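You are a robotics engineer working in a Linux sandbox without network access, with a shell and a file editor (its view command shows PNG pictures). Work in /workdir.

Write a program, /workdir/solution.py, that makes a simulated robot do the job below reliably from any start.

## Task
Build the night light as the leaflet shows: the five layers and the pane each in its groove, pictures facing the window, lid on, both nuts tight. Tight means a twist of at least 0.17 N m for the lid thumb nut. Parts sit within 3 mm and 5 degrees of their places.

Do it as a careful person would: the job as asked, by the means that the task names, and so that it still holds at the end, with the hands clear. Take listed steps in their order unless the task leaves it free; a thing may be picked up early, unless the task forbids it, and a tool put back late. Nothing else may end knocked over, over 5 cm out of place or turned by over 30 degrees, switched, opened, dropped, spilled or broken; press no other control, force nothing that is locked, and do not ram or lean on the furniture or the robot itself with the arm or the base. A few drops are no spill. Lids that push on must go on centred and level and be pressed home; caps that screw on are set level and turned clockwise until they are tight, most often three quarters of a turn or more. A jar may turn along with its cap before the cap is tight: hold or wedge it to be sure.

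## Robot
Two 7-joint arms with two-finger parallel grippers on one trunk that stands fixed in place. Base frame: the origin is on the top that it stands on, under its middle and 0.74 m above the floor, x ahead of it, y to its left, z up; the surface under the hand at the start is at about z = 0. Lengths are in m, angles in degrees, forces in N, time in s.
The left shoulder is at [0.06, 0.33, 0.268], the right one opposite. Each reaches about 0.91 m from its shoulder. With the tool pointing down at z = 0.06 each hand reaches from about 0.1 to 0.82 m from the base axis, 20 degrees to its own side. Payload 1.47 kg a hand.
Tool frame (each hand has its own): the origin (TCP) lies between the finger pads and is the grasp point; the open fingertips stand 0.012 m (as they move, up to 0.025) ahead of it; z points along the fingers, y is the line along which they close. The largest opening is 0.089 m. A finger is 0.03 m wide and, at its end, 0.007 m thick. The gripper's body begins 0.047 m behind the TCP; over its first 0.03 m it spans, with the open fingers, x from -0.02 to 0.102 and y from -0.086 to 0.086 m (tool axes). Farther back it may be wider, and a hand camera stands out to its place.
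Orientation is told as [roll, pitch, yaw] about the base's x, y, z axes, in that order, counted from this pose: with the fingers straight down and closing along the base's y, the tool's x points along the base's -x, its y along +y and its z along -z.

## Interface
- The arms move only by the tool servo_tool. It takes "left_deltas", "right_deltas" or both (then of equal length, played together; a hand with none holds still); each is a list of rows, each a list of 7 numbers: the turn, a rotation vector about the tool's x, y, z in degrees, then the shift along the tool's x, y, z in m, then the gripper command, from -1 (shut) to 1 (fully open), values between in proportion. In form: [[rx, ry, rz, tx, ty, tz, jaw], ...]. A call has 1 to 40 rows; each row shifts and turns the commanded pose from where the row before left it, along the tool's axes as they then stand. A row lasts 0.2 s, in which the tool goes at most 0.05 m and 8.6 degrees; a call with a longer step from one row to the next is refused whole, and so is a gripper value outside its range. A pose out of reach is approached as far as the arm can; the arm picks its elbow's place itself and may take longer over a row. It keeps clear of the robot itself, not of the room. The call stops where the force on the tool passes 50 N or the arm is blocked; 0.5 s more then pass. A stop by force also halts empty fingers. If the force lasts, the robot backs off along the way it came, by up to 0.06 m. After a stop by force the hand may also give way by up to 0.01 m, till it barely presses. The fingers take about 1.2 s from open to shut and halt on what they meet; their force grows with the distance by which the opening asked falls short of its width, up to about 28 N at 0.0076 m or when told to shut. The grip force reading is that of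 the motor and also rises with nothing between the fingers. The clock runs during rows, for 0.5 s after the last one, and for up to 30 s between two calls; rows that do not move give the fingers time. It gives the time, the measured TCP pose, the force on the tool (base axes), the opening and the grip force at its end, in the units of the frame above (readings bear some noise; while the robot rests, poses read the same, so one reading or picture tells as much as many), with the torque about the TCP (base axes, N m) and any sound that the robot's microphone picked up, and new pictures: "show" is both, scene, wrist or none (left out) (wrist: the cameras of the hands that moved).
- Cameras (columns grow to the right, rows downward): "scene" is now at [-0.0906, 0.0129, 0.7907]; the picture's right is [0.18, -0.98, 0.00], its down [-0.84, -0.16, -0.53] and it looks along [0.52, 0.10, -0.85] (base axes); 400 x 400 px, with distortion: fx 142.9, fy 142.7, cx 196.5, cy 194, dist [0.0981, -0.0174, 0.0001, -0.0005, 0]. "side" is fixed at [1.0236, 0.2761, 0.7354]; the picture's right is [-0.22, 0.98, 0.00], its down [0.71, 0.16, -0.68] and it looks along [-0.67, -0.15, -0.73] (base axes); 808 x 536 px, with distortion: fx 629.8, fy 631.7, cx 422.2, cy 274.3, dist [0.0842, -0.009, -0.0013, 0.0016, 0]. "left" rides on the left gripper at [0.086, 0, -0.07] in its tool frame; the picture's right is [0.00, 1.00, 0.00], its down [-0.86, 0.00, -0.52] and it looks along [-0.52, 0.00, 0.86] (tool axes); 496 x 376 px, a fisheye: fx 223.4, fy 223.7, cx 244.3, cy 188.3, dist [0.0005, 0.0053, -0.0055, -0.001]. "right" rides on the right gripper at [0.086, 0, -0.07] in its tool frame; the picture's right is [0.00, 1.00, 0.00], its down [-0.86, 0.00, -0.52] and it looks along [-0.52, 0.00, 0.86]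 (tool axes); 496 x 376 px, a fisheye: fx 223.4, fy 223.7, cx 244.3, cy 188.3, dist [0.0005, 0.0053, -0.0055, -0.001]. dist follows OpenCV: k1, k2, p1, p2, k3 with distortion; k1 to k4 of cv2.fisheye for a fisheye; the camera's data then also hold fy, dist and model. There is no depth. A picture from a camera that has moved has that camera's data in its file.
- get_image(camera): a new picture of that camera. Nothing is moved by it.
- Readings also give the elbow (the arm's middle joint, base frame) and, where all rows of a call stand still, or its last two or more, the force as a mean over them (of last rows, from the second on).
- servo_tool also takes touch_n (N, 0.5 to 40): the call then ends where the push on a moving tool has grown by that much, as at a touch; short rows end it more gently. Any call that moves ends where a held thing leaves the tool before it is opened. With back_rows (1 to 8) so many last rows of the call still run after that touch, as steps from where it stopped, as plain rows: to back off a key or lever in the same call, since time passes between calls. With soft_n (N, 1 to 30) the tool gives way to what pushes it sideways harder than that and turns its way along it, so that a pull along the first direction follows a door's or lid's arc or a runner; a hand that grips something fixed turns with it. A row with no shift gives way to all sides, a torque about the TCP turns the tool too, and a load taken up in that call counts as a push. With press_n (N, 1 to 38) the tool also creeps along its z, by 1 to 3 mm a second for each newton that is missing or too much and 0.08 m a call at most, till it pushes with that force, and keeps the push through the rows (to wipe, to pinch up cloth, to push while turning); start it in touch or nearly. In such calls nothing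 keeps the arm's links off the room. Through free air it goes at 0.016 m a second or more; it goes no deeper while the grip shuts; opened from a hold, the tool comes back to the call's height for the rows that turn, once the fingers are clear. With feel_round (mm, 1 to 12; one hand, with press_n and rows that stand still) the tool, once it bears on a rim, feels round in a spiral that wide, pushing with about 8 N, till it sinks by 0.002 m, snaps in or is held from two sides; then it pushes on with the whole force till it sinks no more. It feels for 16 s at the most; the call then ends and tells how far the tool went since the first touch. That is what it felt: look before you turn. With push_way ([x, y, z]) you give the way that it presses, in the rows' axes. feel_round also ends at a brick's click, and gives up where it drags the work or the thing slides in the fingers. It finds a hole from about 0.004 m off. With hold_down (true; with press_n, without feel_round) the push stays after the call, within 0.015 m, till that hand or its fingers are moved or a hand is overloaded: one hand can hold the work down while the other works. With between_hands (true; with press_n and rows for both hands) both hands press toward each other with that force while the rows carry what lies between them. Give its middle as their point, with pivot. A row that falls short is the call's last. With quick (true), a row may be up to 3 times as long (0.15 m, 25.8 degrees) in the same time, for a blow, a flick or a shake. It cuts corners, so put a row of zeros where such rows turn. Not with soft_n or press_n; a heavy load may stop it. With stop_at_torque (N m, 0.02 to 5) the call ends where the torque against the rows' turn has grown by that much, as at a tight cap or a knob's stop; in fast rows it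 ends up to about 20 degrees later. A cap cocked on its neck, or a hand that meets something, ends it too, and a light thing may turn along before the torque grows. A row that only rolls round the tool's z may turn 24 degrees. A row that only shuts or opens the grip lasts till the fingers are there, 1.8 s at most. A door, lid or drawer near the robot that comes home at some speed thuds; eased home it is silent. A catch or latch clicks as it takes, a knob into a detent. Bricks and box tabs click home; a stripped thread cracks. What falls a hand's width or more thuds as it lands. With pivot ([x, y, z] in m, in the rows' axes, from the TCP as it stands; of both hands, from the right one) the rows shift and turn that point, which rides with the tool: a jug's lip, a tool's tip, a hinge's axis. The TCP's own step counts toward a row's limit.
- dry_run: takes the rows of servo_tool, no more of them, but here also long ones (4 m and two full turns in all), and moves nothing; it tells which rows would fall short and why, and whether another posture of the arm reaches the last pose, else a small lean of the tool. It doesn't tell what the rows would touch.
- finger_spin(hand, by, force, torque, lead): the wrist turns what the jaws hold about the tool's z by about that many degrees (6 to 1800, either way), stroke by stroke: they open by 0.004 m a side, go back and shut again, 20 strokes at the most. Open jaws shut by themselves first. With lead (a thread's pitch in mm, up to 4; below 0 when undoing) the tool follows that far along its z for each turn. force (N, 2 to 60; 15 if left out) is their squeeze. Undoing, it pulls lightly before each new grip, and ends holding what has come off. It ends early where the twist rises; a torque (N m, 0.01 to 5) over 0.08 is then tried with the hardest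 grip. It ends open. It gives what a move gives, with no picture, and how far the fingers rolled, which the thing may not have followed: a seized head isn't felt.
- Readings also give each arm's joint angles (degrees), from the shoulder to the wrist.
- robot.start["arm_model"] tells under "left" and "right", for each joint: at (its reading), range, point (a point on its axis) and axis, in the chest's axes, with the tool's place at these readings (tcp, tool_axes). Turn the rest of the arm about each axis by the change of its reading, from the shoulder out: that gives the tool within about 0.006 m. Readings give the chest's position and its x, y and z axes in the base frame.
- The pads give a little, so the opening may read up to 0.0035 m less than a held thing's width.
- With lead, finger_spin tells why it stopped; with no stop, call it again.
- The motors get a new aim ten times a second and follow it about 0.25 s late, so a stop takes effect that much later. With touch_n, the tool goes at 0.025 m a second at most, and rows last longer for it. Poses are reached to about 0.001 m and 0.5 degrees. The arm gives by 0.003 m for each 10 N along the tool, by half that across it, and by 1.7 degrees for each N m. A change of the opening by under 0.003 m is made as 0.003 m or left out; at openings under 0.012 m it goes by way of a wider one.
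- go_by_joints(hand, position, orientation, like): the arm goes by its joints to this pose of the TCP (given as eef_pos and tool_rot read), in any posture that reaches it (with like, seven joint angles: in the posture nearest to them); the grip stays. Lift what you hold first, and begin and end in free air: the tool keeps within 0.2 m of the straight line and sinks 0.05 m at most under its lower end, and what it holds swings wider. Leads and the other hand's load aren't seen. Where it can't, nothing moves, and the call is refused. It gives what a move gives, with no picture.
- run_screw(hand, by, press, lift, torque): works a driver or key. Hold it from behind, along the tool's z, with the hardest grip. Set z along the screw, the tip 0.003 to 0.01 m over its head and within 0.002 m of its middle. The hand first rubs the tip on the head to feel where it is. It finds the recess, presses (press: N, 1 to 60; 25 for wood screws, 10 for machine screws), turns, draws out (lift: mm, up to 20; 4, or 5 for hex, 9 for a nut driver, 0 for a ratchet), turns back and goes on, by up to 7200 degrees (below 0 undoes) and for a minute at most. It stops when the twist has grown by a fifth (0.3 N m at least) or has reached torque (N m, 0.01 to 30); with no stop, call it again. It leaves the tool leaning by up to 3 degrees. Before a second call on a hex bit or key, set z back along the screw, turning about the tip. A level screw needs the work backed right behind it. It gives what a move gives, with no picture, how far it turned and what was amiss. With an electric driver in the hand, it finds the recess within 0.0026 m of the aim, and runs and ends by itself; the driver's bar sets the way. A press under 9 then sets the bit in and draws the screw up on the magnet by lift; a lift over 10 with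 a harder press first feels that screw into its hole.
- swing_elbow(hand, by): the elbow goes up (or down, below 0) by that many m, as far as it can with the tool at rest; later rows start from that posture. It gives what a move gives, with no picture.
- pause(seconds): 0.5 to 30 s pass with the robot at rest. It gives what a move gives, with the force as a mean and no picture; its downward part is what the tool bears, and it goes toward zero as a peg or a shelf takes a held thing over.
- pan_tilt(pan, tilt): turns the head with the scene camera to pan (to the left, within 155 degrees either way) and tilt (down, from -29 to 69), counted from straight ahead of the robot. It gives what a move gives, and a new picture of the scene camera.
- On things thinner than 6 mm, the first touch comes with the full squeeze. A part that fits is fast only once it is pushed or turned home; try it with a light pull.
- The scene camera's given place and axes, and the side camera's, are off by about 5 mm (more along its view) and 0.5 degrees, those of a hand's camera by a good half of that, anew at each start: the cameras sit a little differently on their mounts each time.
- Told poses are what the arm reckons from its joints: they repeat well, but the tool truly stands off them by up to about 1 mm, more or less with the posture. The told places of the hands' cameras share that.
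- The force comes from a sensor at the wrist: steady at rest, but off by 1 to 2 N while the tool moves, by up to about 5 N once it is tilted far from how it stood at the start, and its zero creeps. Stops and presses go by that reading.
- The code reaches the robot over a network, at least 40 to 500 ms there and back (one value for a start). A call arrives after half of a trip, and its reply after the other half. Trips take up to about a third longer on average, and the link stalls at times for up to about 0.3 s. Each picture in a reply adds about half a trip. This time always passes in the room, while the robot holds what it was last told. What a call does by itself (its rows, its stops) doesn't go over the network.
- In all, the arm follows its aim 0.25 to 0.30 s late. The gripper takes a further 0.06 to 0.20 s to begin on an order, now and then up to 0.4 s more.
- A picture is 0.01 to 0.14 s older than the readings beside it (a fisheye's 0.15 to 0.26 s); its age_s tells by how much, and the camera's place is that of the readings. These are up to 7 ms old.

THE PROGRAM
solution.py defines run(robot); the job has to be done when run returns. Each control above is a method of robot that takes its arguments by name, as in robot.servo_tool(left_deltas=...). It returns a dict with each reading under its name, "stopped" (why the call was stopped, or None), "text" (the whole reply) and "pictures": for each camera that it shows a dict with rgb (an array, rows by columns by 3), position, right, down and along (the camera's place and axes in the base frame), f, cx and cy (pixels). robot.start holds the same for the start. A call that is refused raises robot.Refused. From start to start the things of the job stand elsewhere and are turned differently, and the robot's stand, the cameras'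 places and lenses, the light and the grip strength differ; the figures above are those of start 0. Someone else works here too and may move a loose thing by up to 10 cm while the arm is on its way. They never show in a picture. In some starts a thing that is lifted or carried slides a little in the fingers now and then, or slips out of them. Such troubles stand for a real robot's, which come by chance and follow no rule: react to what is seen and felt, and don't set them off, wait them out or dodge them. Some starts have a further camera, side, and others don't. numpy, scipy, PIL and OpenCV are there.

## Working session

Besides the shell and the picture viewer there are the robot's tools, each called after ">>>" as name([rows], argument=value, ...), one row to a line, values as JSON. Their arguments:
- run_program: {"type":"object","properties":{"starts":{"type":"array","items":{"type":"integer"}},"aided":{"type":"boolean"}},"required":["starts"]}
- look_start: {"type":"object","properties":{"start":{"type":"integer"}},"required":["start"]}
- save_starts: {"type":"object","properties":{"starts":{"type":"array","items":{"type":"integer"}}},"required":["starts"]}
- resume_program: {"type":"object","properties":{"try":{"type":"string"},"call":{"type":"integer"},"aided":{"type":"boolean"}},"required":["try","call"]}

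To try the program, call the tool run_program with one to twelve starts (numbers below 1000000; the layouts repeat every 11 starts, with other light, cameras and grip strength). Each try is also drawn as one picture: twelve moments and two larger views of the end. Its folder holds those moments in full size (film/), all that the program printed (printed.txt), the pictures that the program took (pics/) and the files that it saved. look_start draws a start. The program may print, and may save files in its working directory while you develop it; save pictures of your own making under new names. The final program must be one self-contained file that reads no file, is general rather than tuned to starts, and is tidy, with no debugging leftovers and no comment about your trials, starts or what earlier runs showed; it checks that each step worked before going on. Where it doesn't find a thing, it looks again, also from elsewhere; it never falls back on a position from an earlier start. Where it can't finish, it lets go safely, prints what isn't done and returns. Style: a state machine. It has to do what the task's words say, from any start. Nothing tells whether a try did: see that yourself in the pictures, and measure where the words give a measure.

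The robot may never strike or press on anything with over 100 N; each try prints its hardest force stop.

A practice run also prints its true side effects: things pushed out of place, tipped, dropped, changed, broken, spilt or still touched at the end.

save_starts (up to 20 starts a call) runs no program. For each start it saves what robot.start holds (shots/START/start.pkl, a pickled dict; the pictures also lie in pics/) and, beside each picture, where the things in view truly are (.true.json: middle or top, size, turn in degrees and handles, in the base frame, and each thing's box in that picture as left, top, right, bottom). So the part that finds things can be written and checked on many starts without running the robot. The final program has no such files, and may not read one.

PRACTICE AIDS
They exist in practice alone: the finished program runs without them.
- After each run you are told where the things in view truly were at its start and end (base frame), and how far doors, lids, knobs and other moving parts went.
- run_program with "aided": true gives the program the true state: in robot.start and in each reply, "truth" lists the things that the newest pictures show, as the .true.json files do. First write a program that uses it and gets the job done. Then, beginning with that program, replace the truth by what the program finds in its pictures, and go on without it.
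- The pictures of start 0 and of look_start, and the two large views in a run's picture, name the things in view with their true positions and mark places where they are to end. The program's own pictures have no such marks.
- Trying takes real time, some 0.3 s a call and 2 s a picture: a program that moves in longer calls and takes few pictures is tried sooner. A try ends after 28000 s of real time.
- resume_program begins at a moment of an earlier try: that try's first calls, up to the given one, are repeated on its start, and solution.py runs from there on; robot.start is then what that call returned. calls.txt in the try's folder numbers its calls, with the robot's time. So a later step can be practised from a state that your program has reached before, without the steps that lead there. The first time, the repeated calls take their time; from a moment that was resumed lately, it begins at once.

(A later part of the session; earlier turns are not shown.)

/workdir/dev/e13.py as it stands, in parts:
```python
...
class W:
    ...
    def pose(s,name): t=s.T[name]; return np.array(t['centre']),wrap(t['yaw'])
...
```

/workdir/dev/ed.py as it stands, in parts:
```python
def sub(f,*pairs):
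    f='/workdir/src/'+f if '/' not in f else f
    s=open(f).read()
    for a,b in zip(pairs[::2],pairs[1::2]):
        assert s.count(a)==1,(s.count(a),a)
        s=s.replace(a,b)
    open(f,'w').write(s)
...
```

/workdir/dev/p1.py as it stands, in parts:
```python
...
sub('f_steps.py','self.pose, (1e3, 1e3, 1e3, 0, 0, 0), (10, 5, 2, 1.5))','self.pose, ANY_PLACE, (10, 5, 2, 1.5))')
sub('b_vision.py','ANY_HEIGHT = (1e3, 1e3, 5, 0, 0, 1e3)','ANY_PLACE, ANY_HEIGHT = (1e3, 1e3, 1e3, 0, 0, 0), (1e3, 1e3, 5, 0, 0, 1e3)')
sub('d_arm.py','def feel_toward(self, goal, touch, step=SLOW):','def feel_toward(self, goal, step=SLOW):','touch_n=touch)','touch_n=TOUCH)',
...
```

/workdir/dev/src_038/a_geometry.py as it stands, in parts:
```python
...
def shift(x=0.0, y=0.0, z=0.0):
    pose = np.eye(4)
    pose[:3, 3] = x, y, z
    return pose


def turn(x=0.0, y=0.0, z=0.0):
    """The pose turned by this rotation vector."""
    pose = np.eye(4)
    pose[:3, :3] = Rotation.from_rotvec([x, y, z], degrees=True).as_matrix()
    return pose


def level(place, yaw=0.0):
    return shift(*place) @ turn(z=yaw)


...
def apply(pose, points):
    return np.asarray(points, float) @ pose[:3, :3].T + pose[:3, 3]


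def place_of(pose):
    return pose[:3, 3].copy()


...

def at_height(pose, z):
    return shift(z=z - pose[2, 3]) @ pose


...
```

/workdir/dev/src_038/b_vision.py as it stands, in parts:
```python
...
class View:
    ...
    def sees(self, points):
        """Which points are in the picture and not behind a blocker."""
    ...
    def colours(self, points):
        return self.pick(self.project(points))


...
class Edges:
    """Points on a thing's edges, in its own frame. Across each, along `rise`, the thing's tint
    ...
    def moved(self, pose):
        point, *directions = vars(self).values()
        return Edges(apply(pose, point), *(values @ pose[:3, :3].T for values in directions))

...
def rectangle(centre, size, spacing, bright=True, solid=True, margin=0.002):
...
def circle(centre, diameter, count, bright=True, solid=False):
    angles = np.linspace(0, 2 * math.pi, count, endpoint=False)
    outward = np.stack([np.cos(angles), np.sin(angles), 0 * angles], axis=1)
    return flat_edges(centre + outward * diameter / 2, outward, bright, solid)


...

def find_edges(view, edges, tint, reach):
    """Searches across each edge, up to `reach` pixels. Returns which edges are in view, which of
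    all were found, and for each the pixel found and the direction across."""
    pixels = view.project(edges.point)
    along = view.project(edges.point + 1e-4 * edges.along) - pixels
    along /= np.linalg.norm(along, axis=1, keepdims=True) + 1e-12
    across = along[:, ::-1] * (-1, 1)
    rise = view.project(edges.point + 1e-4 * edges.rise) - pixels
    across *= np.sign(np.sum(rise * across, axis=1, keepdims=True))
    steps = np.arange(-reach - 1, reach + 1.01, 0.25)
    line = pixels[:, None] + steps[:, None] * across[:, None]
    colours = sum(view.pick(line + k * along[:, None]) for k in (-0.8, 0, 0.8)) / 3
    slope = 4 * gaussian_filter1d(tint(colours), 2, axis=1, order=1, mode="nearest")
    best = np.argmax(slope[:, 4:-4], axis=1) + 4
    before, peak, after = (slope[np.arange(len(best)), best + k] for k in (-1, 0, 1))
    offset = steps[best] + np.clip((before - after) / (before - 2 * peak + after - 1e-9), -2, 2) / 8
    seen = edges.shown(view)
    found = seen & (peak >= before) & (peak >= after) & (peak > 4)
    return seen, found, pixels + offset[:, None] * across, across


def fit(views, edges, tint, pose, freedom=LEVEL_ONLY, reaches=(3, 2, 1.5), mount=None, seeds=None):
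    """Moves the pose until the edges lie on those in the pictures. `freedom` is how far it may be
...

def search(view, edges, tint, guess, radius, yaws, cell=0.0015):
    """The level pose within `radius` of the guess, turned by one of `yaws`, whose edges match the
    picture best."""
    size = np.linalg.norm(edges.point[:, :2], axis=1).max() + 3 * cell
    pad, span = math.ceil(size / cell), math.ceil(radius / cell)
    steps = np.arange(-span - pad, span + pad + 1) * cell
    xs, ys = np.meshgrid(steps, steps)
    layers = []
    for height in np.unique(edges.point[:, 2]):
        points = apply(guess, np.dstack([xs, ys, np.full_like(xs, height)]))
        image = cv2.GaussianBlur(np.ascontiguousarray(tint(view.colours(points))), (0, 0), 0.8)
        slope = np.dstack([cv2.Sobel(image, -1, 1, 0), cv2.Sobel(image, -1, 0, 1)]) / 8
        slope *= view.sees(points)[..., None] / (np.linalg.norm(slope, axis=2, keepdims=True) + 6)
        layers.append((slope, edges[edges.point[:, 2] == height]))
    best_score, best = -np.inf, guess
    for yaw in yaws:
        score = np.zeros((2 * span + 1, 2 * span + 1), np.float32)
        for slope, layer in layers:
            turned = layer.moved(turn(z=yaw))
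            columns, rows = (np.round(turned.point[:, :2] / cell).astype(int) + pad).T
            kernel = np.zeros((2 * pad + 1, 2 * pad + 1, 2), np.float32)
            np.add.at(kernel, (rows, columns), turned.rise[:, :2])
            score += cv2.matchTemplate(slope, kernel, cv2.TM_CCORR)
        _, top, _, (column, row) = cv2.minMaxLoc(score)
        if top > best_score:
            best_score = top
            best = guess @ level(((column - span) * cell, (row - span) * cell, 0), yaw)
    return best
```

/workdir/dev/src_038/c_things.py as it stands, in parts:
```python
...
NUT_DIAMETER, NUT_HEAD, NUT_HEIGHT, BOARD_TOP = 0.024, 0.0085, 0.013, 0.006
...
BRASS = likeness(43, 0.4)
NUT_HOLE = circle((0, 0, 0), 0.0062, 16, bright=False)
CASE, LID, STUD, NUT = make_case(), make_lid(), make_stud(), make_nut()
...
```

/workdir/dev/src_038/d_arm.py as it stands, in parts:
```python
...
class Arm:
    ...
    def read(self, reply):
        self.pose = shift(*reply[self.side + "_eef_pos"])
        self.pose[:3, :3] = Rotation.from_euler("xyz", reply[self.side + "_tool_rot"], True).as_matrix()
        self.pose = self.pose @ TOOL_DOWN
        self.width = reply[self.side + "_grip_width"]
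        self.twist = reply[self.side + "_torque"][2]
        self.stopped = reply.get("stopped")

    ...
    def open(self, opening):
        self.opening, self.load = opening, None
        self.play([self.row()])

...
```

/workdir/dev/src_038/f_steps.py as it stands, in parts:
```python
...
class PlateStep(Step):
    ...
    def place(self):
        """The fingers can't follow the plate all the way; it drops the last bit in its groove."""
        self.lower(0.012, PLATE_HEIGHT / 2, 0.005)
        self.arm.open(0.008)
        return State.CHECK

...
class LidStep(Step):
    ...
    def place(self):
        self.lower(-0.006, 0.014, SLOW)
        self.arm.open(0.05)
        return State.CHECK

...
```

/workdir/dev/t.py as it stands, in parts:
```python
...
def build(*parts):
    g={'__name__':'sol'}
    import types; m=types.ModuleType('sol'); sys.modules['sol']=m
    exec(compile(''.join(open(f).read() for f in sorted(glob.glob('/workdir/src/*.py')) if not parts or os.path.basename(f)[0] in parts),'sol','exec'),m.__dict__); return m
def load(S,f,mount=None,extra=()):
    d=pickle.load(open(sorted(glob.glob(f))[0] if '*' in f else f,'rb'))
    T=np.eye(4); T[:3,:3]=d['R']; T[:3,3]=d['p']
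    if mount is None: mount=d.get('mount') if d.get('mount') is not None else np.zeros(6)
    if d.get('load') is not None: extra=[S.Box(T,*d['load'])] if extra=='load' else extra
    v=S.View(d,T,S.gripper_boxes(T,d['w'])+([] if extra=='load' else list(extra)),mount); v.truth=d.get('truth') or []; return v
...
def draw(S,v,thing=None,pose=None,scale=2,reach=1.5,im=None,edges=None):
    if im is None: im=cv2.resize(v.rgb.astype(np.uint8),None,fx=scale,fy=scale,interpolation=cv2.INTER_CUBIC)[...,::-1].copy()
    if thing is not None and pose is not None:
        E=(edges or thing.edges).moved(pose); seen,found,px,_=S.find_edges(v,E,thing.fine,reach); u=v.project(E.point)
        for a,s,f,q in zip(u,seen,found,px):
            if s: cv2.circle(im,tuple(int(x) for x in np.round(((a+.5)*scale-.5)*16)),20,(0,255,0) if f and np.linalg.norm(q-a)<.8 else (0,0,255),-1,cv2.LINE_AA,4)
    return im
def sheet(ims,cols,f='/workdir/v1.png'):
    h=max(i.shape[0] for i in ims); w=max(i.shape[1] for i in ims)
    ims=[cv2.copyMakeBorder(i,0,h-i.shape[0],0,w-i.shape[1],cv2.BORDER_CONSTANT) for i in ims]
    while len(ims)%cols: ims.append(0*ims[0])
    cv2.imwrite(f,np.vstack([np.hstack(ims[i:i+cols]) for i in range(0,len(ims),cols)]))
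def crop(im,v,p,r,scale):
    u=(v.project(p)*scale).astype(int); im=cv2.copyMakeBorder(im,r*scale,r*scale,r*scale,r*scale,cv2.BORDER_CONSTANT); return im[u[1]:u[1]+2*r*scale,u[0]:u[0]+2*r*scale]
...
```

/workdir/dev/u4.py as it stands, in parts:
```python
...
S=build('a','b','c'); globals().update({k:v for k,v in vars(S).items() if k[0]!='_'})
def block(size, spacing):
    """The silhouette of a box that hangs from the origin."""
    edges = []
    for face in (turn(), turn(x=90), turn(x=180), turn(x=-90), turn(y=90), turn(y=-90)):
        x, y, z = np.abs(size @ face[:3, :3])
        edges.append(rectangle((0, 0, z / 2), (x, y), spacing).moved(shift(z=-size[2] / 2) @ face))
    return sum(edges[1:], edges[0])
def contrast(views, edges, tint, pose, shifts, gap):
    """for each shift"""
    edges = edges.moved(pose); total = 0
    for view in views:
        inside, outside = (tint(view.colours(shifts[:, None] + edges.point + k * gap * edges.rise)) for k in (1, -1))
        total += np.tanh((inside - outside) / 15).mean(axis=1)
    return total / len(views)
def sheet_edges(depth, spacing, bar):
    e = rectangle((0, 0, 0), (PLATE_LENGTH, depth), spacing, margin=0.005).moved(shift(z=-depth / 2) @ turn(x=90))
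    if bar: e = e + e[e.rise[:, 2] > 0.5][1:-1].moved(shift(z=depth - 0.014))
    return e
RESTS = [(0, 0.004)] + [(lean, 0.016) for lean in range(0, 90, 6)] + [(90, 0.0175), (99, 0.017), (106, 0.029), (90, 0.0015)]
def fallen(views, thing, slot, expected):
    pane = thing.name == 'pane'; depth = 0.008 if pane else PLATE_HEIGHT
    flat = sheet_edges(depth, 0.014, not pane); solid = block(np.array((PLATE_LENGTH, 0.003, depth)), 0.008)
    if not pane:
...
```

```bash
cd /workdir/dev; cat > u5.py <<'E'
from t import *
S=build('a','b','c')
ims=[];full=[]
for k in (1,2,3,4):
    v=load(S,'/workdir/runs/039_start49/v%03d.pkl'%k); im=draw(S,v,scale=4); ims.append(crop(im,v,np.array((0.183,0.09,0.018)),45,4))
    full.append(cv2.resize(draw(S,v,scale=1),(360,273)))
sheet(ims+full,4)
E
python u5.py
```

```text
(no output)
```

View /workdir/v1.png

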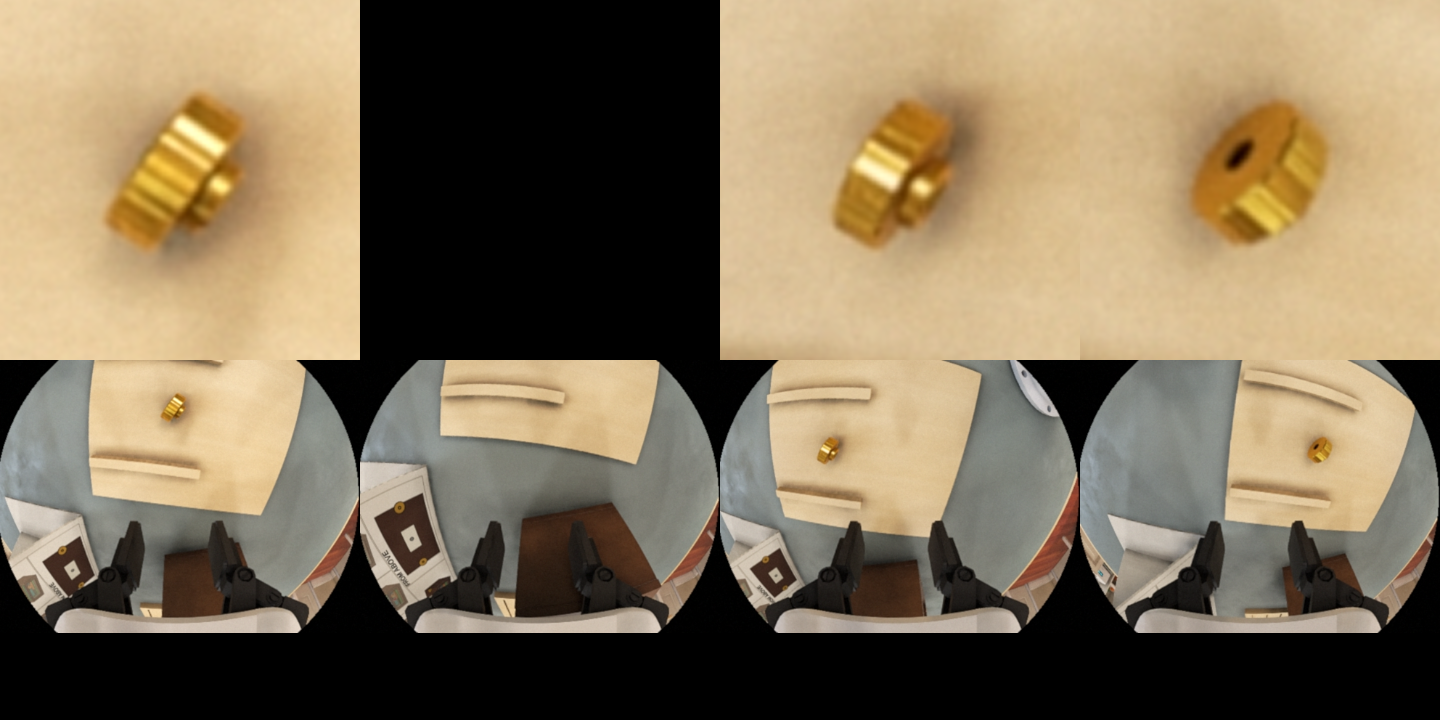

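```bash
cd /workdir/dev; cat > ed40.py <<'E'
from ed import *
sub('a_geometry.py','''def at_height(pose, z):''','''def heading_of(pose):
    """The yaw of a thing's x axis, however it is rolled about that axis."""
    return math.degrees(math.atan2(pose[1, 0], pose[0, 0]))


def tilt_of(pose):
    """How far a thing's z axis is from straight up."""
    return math.degrees(math.acos(np.clip(pose[2, 2], -1, 1)))


def at_height(pose, z):''')
sub('b_vision.py','''def find_edges(view, edges, tint, reach):''','''def block(size, spacing):
    """The silhouette, from any side, of a box that hangs from the origin."""
    faces = []
    for face in (turn(), turn(x=90), turn(x=180), turn(x=-90), turn(y=90), turn(y=-90)):
        x, y, z = np.abs(size @ face[:3, :3])
        faces.append(rectangle((0, 0, z / 2), (x, y), spacing).moved(shift(z=-size[2] / 2) @ face))
    return sum(faces[1:], faces[0])


def drum(top, bottom, diameter, count):
    """The silhouette, from any side, of a cylinder between two heights."""
    ring = circle((0, 0, 0), diameter, count)
    outward, up = -ring.rise, ring.face
    before, after = (apply(turn(z=sign * 180 / count), outward) for sign in (-1, 1))
    creases = [(top, outward, up), (bottom, outward, -up)]
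    creases += [(height, before, after) for height in np.arange(bottom + 0.0015, top - 0.001, 0.0015)]
    parts = [Edges(ring.point + (0, 0, height), np.cross(a, b), -a - b, *faces)
             for height, a, b in creases for faces in ((a, b), (b, a))]
    return sum(parts[1:], parts[0])


def find_edges(view, edges, tint, reach):''',
'''def search(view, edges, tint, guess, radius, yaws, cell=0.0015):''','''def level_grid(view, tint, centre, cells, cell):
    """The tint on a level square round a pose, and where on it the view is free."""
    steps = np.arange(-cells, cells + 1) * cell
    xs, ys = np.meshgrid(steps, steps)
    points = apply(centre, np.dstack([xs, ys, 0 * xs]))
    return np.ascontiguousarray(tint(view.colours(points))), view.sees(points)


def search(view, edges, tint, guess, radius, yaws, cell=0.0015):''',
'''    steps = np.arange(-span - pad, span + pad + 1) * cell
    xs, ys = np.meshgrid(steps, steps)
    layers = []
    for height in np.unique(edges.point[:, 2]):
        points = apply(guess, np.dstack([xs, ys, np.full_like(xs, height)]))
        image = cv2.GaussianBlur(np.ascontiguousarray(tint(view.colours(points))), (0, 0), 0.8)
''','''    layers = []
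    for height in np.unique(edges.point[:, 2]):
        image, seen = level_grid(view, tint, guess @ shift(z=height), span + pad, cell)
        image = cv2.GaussianBlur(image, (0, 0), 0.8)
''','''slope *= view.sees(points)[..., None] /''','''slope *= seen[..., None] /''')
open('/workdir/src/b_vision.py','a').write('''

def contrast(views, edges, tint, shifts, gap):
    """For each shift, the share of the edges that have more tint just inside than just outside."""
    shares = []
    for view in views:
        inside, outside = (tint(view.colours(shifts[:, None] + edges.point + way * gap * edges.rise))
                           for way in (1, -1))
        shares.append(np.tanh((inside - outside) / 15).mean(axis=1))
    return np.mean(shares, axis=0)
''')
E
python ed40.py; cat > u6.py <<'E'
from t import *
import re
S=build('a','b','c'); globals().update({k:v for k,v in vars(S).items() if k[0]!='_'})
def spot(view, guess, radius, cell=0.0015):
    span = math.ceil(radius / cell)
    image, seen = level_grid(view, BRASS, guess, span, cell)
    narrow, wide = (cv2.GaussianBlur(image * seen, (0, 0), size / cell) for size in (0.006, 0.015))
    _, top, _, (column, row) = cv2.minMaxLoc(narrow - wide)
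    return guess @ shift((column - span) * cell, (row - span) * cell), top
SOLID = drum(0, -NUT_HEAD, NUT_DIAMETER, 24) + drum(-NUT_HEAD, -NUT_HEIGHT, 0.012, 12) + NUT_HOLE + NUT_HOLE.moved(shift(z=-NUT_HEIGHT) @ turn(x=180))
def rest(views, place, verbose=False):
    R=[]
    for tilt, yaw, h in [(0, 0, 0.013), (180, 0, 0.009)] + [(90, yaw, 0.016) for yaw in range(0, 360, 30)]:
        seed = level((*place[:2], h), yaw) @ turn(x=tilt) @ shift(z=0.005)
        p, s = fit(views, SOLID, NUT.fine, seed, (1e3, 1e3, 1e3, 0, 1e3 * (tilt == 90), 0), (8, 5, 3, 1.5))
        R.append((s, tilt, p))
    R.sort(key=lambda r: -r[0]); best = {t: max(r[0] for r in R if r[1] == t) for t in (0, 90, 180)}
    if verbose:
        for s, t, p in R[:5]: print('  %.2f' % s, t, apply(p, (0, 0, -0.0065)) * 1000, 'collar toward %.0f' % np.degrees(np.arctan2(-p[1, 2], -p[0, 2])))
    return R[0], best
if __name__=='__main__':
    V=[load(S,'/workdir/runs/039_start49/v%03d.pkl'%i) for i in (1,3,4)]
    for pair in ((0,1),(0,2),(0,1,2)):
        p,top=spot(V[0],level((0.19,0.1,0.012)),0.12); print(place_of(p),top); rest([V[i] for i in pair],place_of(p),True)
    for f in sorted(glob.glob('/workdir/runs/02[5-7]*/log.txt')):
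        for m in re.finditer(r'nut PICK\n(?:.*\n){0,4}?.*fit nut \[(\d+), (\d+)\] \[([^\]]*)\]',open(f).read()):
            V=[load(S,f[:-7]+'v%03d.pkl'%int(m.group(i))) for i in (1,2)]; q=np.array(m.group(3).split(),float)/1000
            p,top=spot(V[0],level((*q[:2],0.012)),0.03); t=time.time(); (s,tilt,P),best=rest(V,place_of(p))
            print(f[14:-8],'top %.0f'%top,np.round((place_of(p)-q)[:2]*1000),tilt,' '.join('%.2f'%b for b in best.values()),(place_of(P)-q)*1000,'%.1f'%(time.time()-t))
E
python u6.py
```

```text
[0.18 0.09 0.01] 19.706384658813477
  0.61 90 [182.73  90.46  17.98] collar toward 55
  0.59 90 [182.72  90.48  18.02] collar toward 55
  0.59 90 [182.72  90.47  18.01] collar toward 55
  0.45 90 [179.82  87.16  18.92] collar toward -126
  0.29 90 [182.29  85.42  19.12] collar toward -23
[0.18 0.09 0.01] 19.706384658813477
  0.67 90 [182.52  90.57  18.74] collar toward 55
  0.65 90 [182.5   90.59  18.75] collar toward 55
  0.65 90 [182.51  90.58  18.75] collar toward 55
  0.48 90 [179.88  87.06  18.95] collar toward -125
  0.45 90 [179.94  87.01  18.97] collar toward -125
[0.18 0.09 0.01] 19.706384658813477
  0.59 90 [182.61  90.66  18.46] collar toward 54
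  0.59 90 [182.6   90.66  18.46] collar toward 54
  0.59 90 [182.6   90.66  18.48] collar toward 54
  0.44 90 [179.88  87.13  18.74] collar toward -126
  0.44 90 [179.9   87.1   18.74] collar toward -126
025_start1 top 15 [0. 0.] 0 0.65 0.38 0.55 [ 0.13  0.02 -0.51] 0.7
025_start1 top 17 [0. 0.] 0 0.60 0.33 0.52 [ 0.04 -0.01 -0.48] 0.8
025_start1 top 17 [0. 0.] 0 0.00 0.00 0.00 [-0.01 -0.06 -5.29] 0.7
025_start1 top 17 [0. 0.] 0 0.52 0.35 0.52 [ 0.07 -0.04 -0.48] 0.7
025_start1 top 19 [0. 0.] 0 0.54 0.36 0.48 [ 0.15  0.04 -0.55] 0.7
025_start1 top 16 [-2.  0.] 0 0.56 0.33 0.55 [ 0.18  0.09 -0.6 ] 0.7
025_start10 top 14 [-2.  0.] 0 0.00 0.00 0.00 [-0.04 -0.01 -5.46] 0.7
025_start10 top 15 [0. 0.] 0 0.73 0.35 0.55 [ 0.07 -0.04 -0.43] 0.7
025_start10 top 16 [0. 0.] 0 0.74 0.35 0.55 [ 0.09 -0.01 -0.41] 0.7
025_start10 top 16 [-2.  0.] 0 0.71 0.36 0.53 [ 0.08  0.04 -0.4 ] 0.7
025_start10 top 14 [-2.  0.] 0 0.74 0.33 0.52 [ 0.11  0.   -0.41] 0.7
025_start4 top 16 [0. 0.] 0 0.63 0.35 0.55 [ 0.12 -0.02 -0.49] 0.7
025_start4 top 17 [0. 0.] 0 0.71 0.36 0.55 [ 0.17 -0.03 -0.6 ] 0.7
025_start6 top 15 [0. 0.] 0 0.73 0.35 0.53 [ 0.11 -0.03 -0.42] 0.7
025_start6 top 16 [ 0. -2.] 0 0.68 0.35 0.55 [ 0.2  -0.02 -0.5 ] 0.7
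025_start6 top 16 [0. 0.] 0 0.67 0.36 0.55 [ 0.06 -0.04 -0.44] 0.7
025_start6 top 16 [0. 0.] 0 0.67 0.35 0.53 [ 0.13  0.06 -0.53] 0.7
025_start7 top 16 [ 0. -2.] 0 0.63 0.35 0.53 [ 0.05  0.16 -0.33] 0.7
025_start7 top 16 [0. 0.] 0 0.67 0.35 0.53 [ 0.18  0.01 -0.49] 0.7
025_start7 top 17 [0. 0.] 0 0.63 0.38 0.55 [ 0.12  0.04 -0.46] 0.7
025_start7 top 17 [ 0. -2.] 0 0.67 0.35 0.53 [ 0.11  0.05 -0.41] 0.7
025_start8 top 19 [0. 0.] 0 0.62 0.35 0.52 [ 0.02  0.01 -0.26] 0.7
025_start8 top 19 [0. 0.] 0 0.62 0.35 0.55 [-0.08  0.05 -0.29] 0.8
025_start8 top 20 [-2.  0.] 0 0.67 0.36 0.53 [ 0.15  0.01 -0.45] 0.7
025_start8 top 19 [-2.  0.] 0 0.62 0.35 0.52 [ 0.01  0.02 -0.34] 0.7
026_start31 top 19 [0. 0.] 0 0.63 0.36 0.53 [ 0.06  0.03 -0.08] 0.8
026_start31 top 15 [0. 0.] 0 0.40 0.36 0.40 [ 0.06  0.03 -0.2 ] 0.7
026_start31 top 15 [0. 0.] 0 0.40 0.36 0.38 [ 0.    0.05 -0.02] 0.7
026_start32 top 15 [0. 0.] 0 0.73 0.38 0.55 [ 0.01 -0.01  0.08] 0.7
026_start32 top 15 [-2.  0.] 0 0.71 0.35 0.55 [-0.06  0.05  0.37] 0.7
026_start33 top 19 [-2.  0.] 0 0.54 0.33 0.53 [-0.05 -0.08 -0.06] 0.8
026_start33 top 16 [-2.  0.] 0 0.42 0.35 0.40 [ 0.11 -0.07 -0.23] 0.7
026_start33 top 17 [-2.  0.] 0 0.38 0.35 0.38 [ 0.07  0.06 -0.14] 0.7
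026_start33 top 18 [0. 0.] 0 0.42 0.36 0.42 [ 0.09  0.07 -0.27] 0.7
026_start34 top 21 [0. 0.] 0 0.58 0.33 0.52 [ 0.05 -0.05 -0.15] 0.7
026_start34 top 22 [-2.  0.] 0 0.56 0.36 0.54 [ 0.08 -0.1  -0.12] 0.7
026_start35 top 15 [-2.  0.] 0 0.74 0.38 0.55 [ 0.08 -0.05  0.11] 0.7
026_start35 top 16 [0. 0.] 90 0.00 0.03 0.00 [-3.09  5.13 40.26] 0.7
026_start35 top 15 [-2.  0.] 0 0.77 0.38 0.55 [-0.02  0.04  0.03] 0.7
026_start36 top 16 [-2.  0.] 0 0.46 0.38 0.46 [-0.06 -0.09 -0.01] 0.7
026_start36 top 17 [0. 0.] 0 0.00 0.00 0.00 [ 0.01 -0.06 -0.64] 0.7
026_start36 top 17 [0. 0.] 0 0.56 0.33 0.53 [ 0.05  0.02 -0.19] 0.7
026_start38 top 20 [-2.  0.] 0 0.39 0.36 0.39 [-0.02 -0.08 -0.05] 0.8
026_start38 top 18 [-2.  0.] 0 0.40 0.36 0.40 [ 0.06 -0.03 -0.22] 0.7
026_start38 top 17 [-2.  0.] 0 0.54 0.36 0.52 [ 0.11 -0.06 -0.21] 0.7
027_start40 top 16 [0. 0.] 0 0.55 0.35 0.53 [ 0.02 -0.12 -0.04] 0.7
027_start40 top 16 [0. 0.] 0 0.59 0.36 0.55 [ 0.07  0.04 -0.09] 0.7
027_start41 top 17 [0. 0.] 0 0.67 0.35 0.53 [-0.02 -0.06  0.04] 0.7
027_start41 top 16 [-2.  0.] 0 0.00 0.00 0.00 [-0.01  0.01 -0.74] 0.7
027_start41 top 18 [-2.  0.] 0 0.63 0.35 0.55 [-0.01  0.03  0.05] 0.7
027_start42 top 18 [0. 0.] 0 0.46 0.35 0.44 [ 0.09 -0.01 -0.18] 0.7
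027_start42 top 17 [-2.  0.] 0 0.52 0.35 0.50 [ 0.11  0.02 -0.07] 0.7
027_start42 top 15 [0. 0.] 180 0.50 0.38 0.53 [ 0.07 -0.05 -8.52] 0.7
027_start43 top 16 [0. 0.] 0 0.65 0.36 0.55 [ 0.01 -0.01 -0.  ] 0.7
027_start43 top 15 [0. 0.] 90 0.00 0.06 0.00 [ 0.86  3.49 25.69] 0.7
027_start43 top 17 [-2.  0.] 0 0.69 0.33 0.52 [-0.05 -0.06  0.03] 0.7
027_start45 top 19 [-2.  0.] 0 0.56 0.36 0.52 [ 0.06  0.02 -0.13] 0.8
027_start45 top 17 [0. 0.] 0 0.53 0.38 0.52 [ 0.06 -0.09 -0.07] 0.7
027_start46 top 24 [0. 0.] 0 0.56 0.36 0.50 [ 0.05 -0.04 -0.08] 0.7
027_start46 top 24 [0. 0.] 0 0.63 0.38 0.55 [ 0.03  0.1  -0.15] 0.7
027_start48 top 19 [0. 0.] 0 0.67 0.38 0.53 [ 0.05  0.   -0.15] 0.8
027_start48 top 22 [0. 0.] 0 0.00 0.00 0.00 [-0.   -0.03 -1.13] 0.7
027_start48 top 20 [0. 0.] 0 0.65 0.35 0.55 [-0.    0.08  0.01] 0.7
027_start49 top 20 [ 0. -2.] 0 0.60 0.36 0.53 [ 0.01  0.03 -0.05] 0.8
027_start49 top 19 [-2.  0.] 0 0.62 0.38 0.52 [-0.   -0.02 -0.14] 0.7
027_start50 top 17 [0. 0.] 0 0.60 0.32 0.53 [ 0.06  0.04 -0.1 ] 0.7
027_start50 top 18 [0. 0.] 0 0.60 0.35 0.53 [ 0.09 -0.12 -0.1 ] 0.7
027_start51 top 18 [0. 0.] 0 0.67 0.38 0.55 [0.01 0.01 0.02] 0.7
027_start51 top 18 [-2.  2.] 0 0.74 0.33 0.55 [-0.02 -0.02  0.13] 0.7
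```

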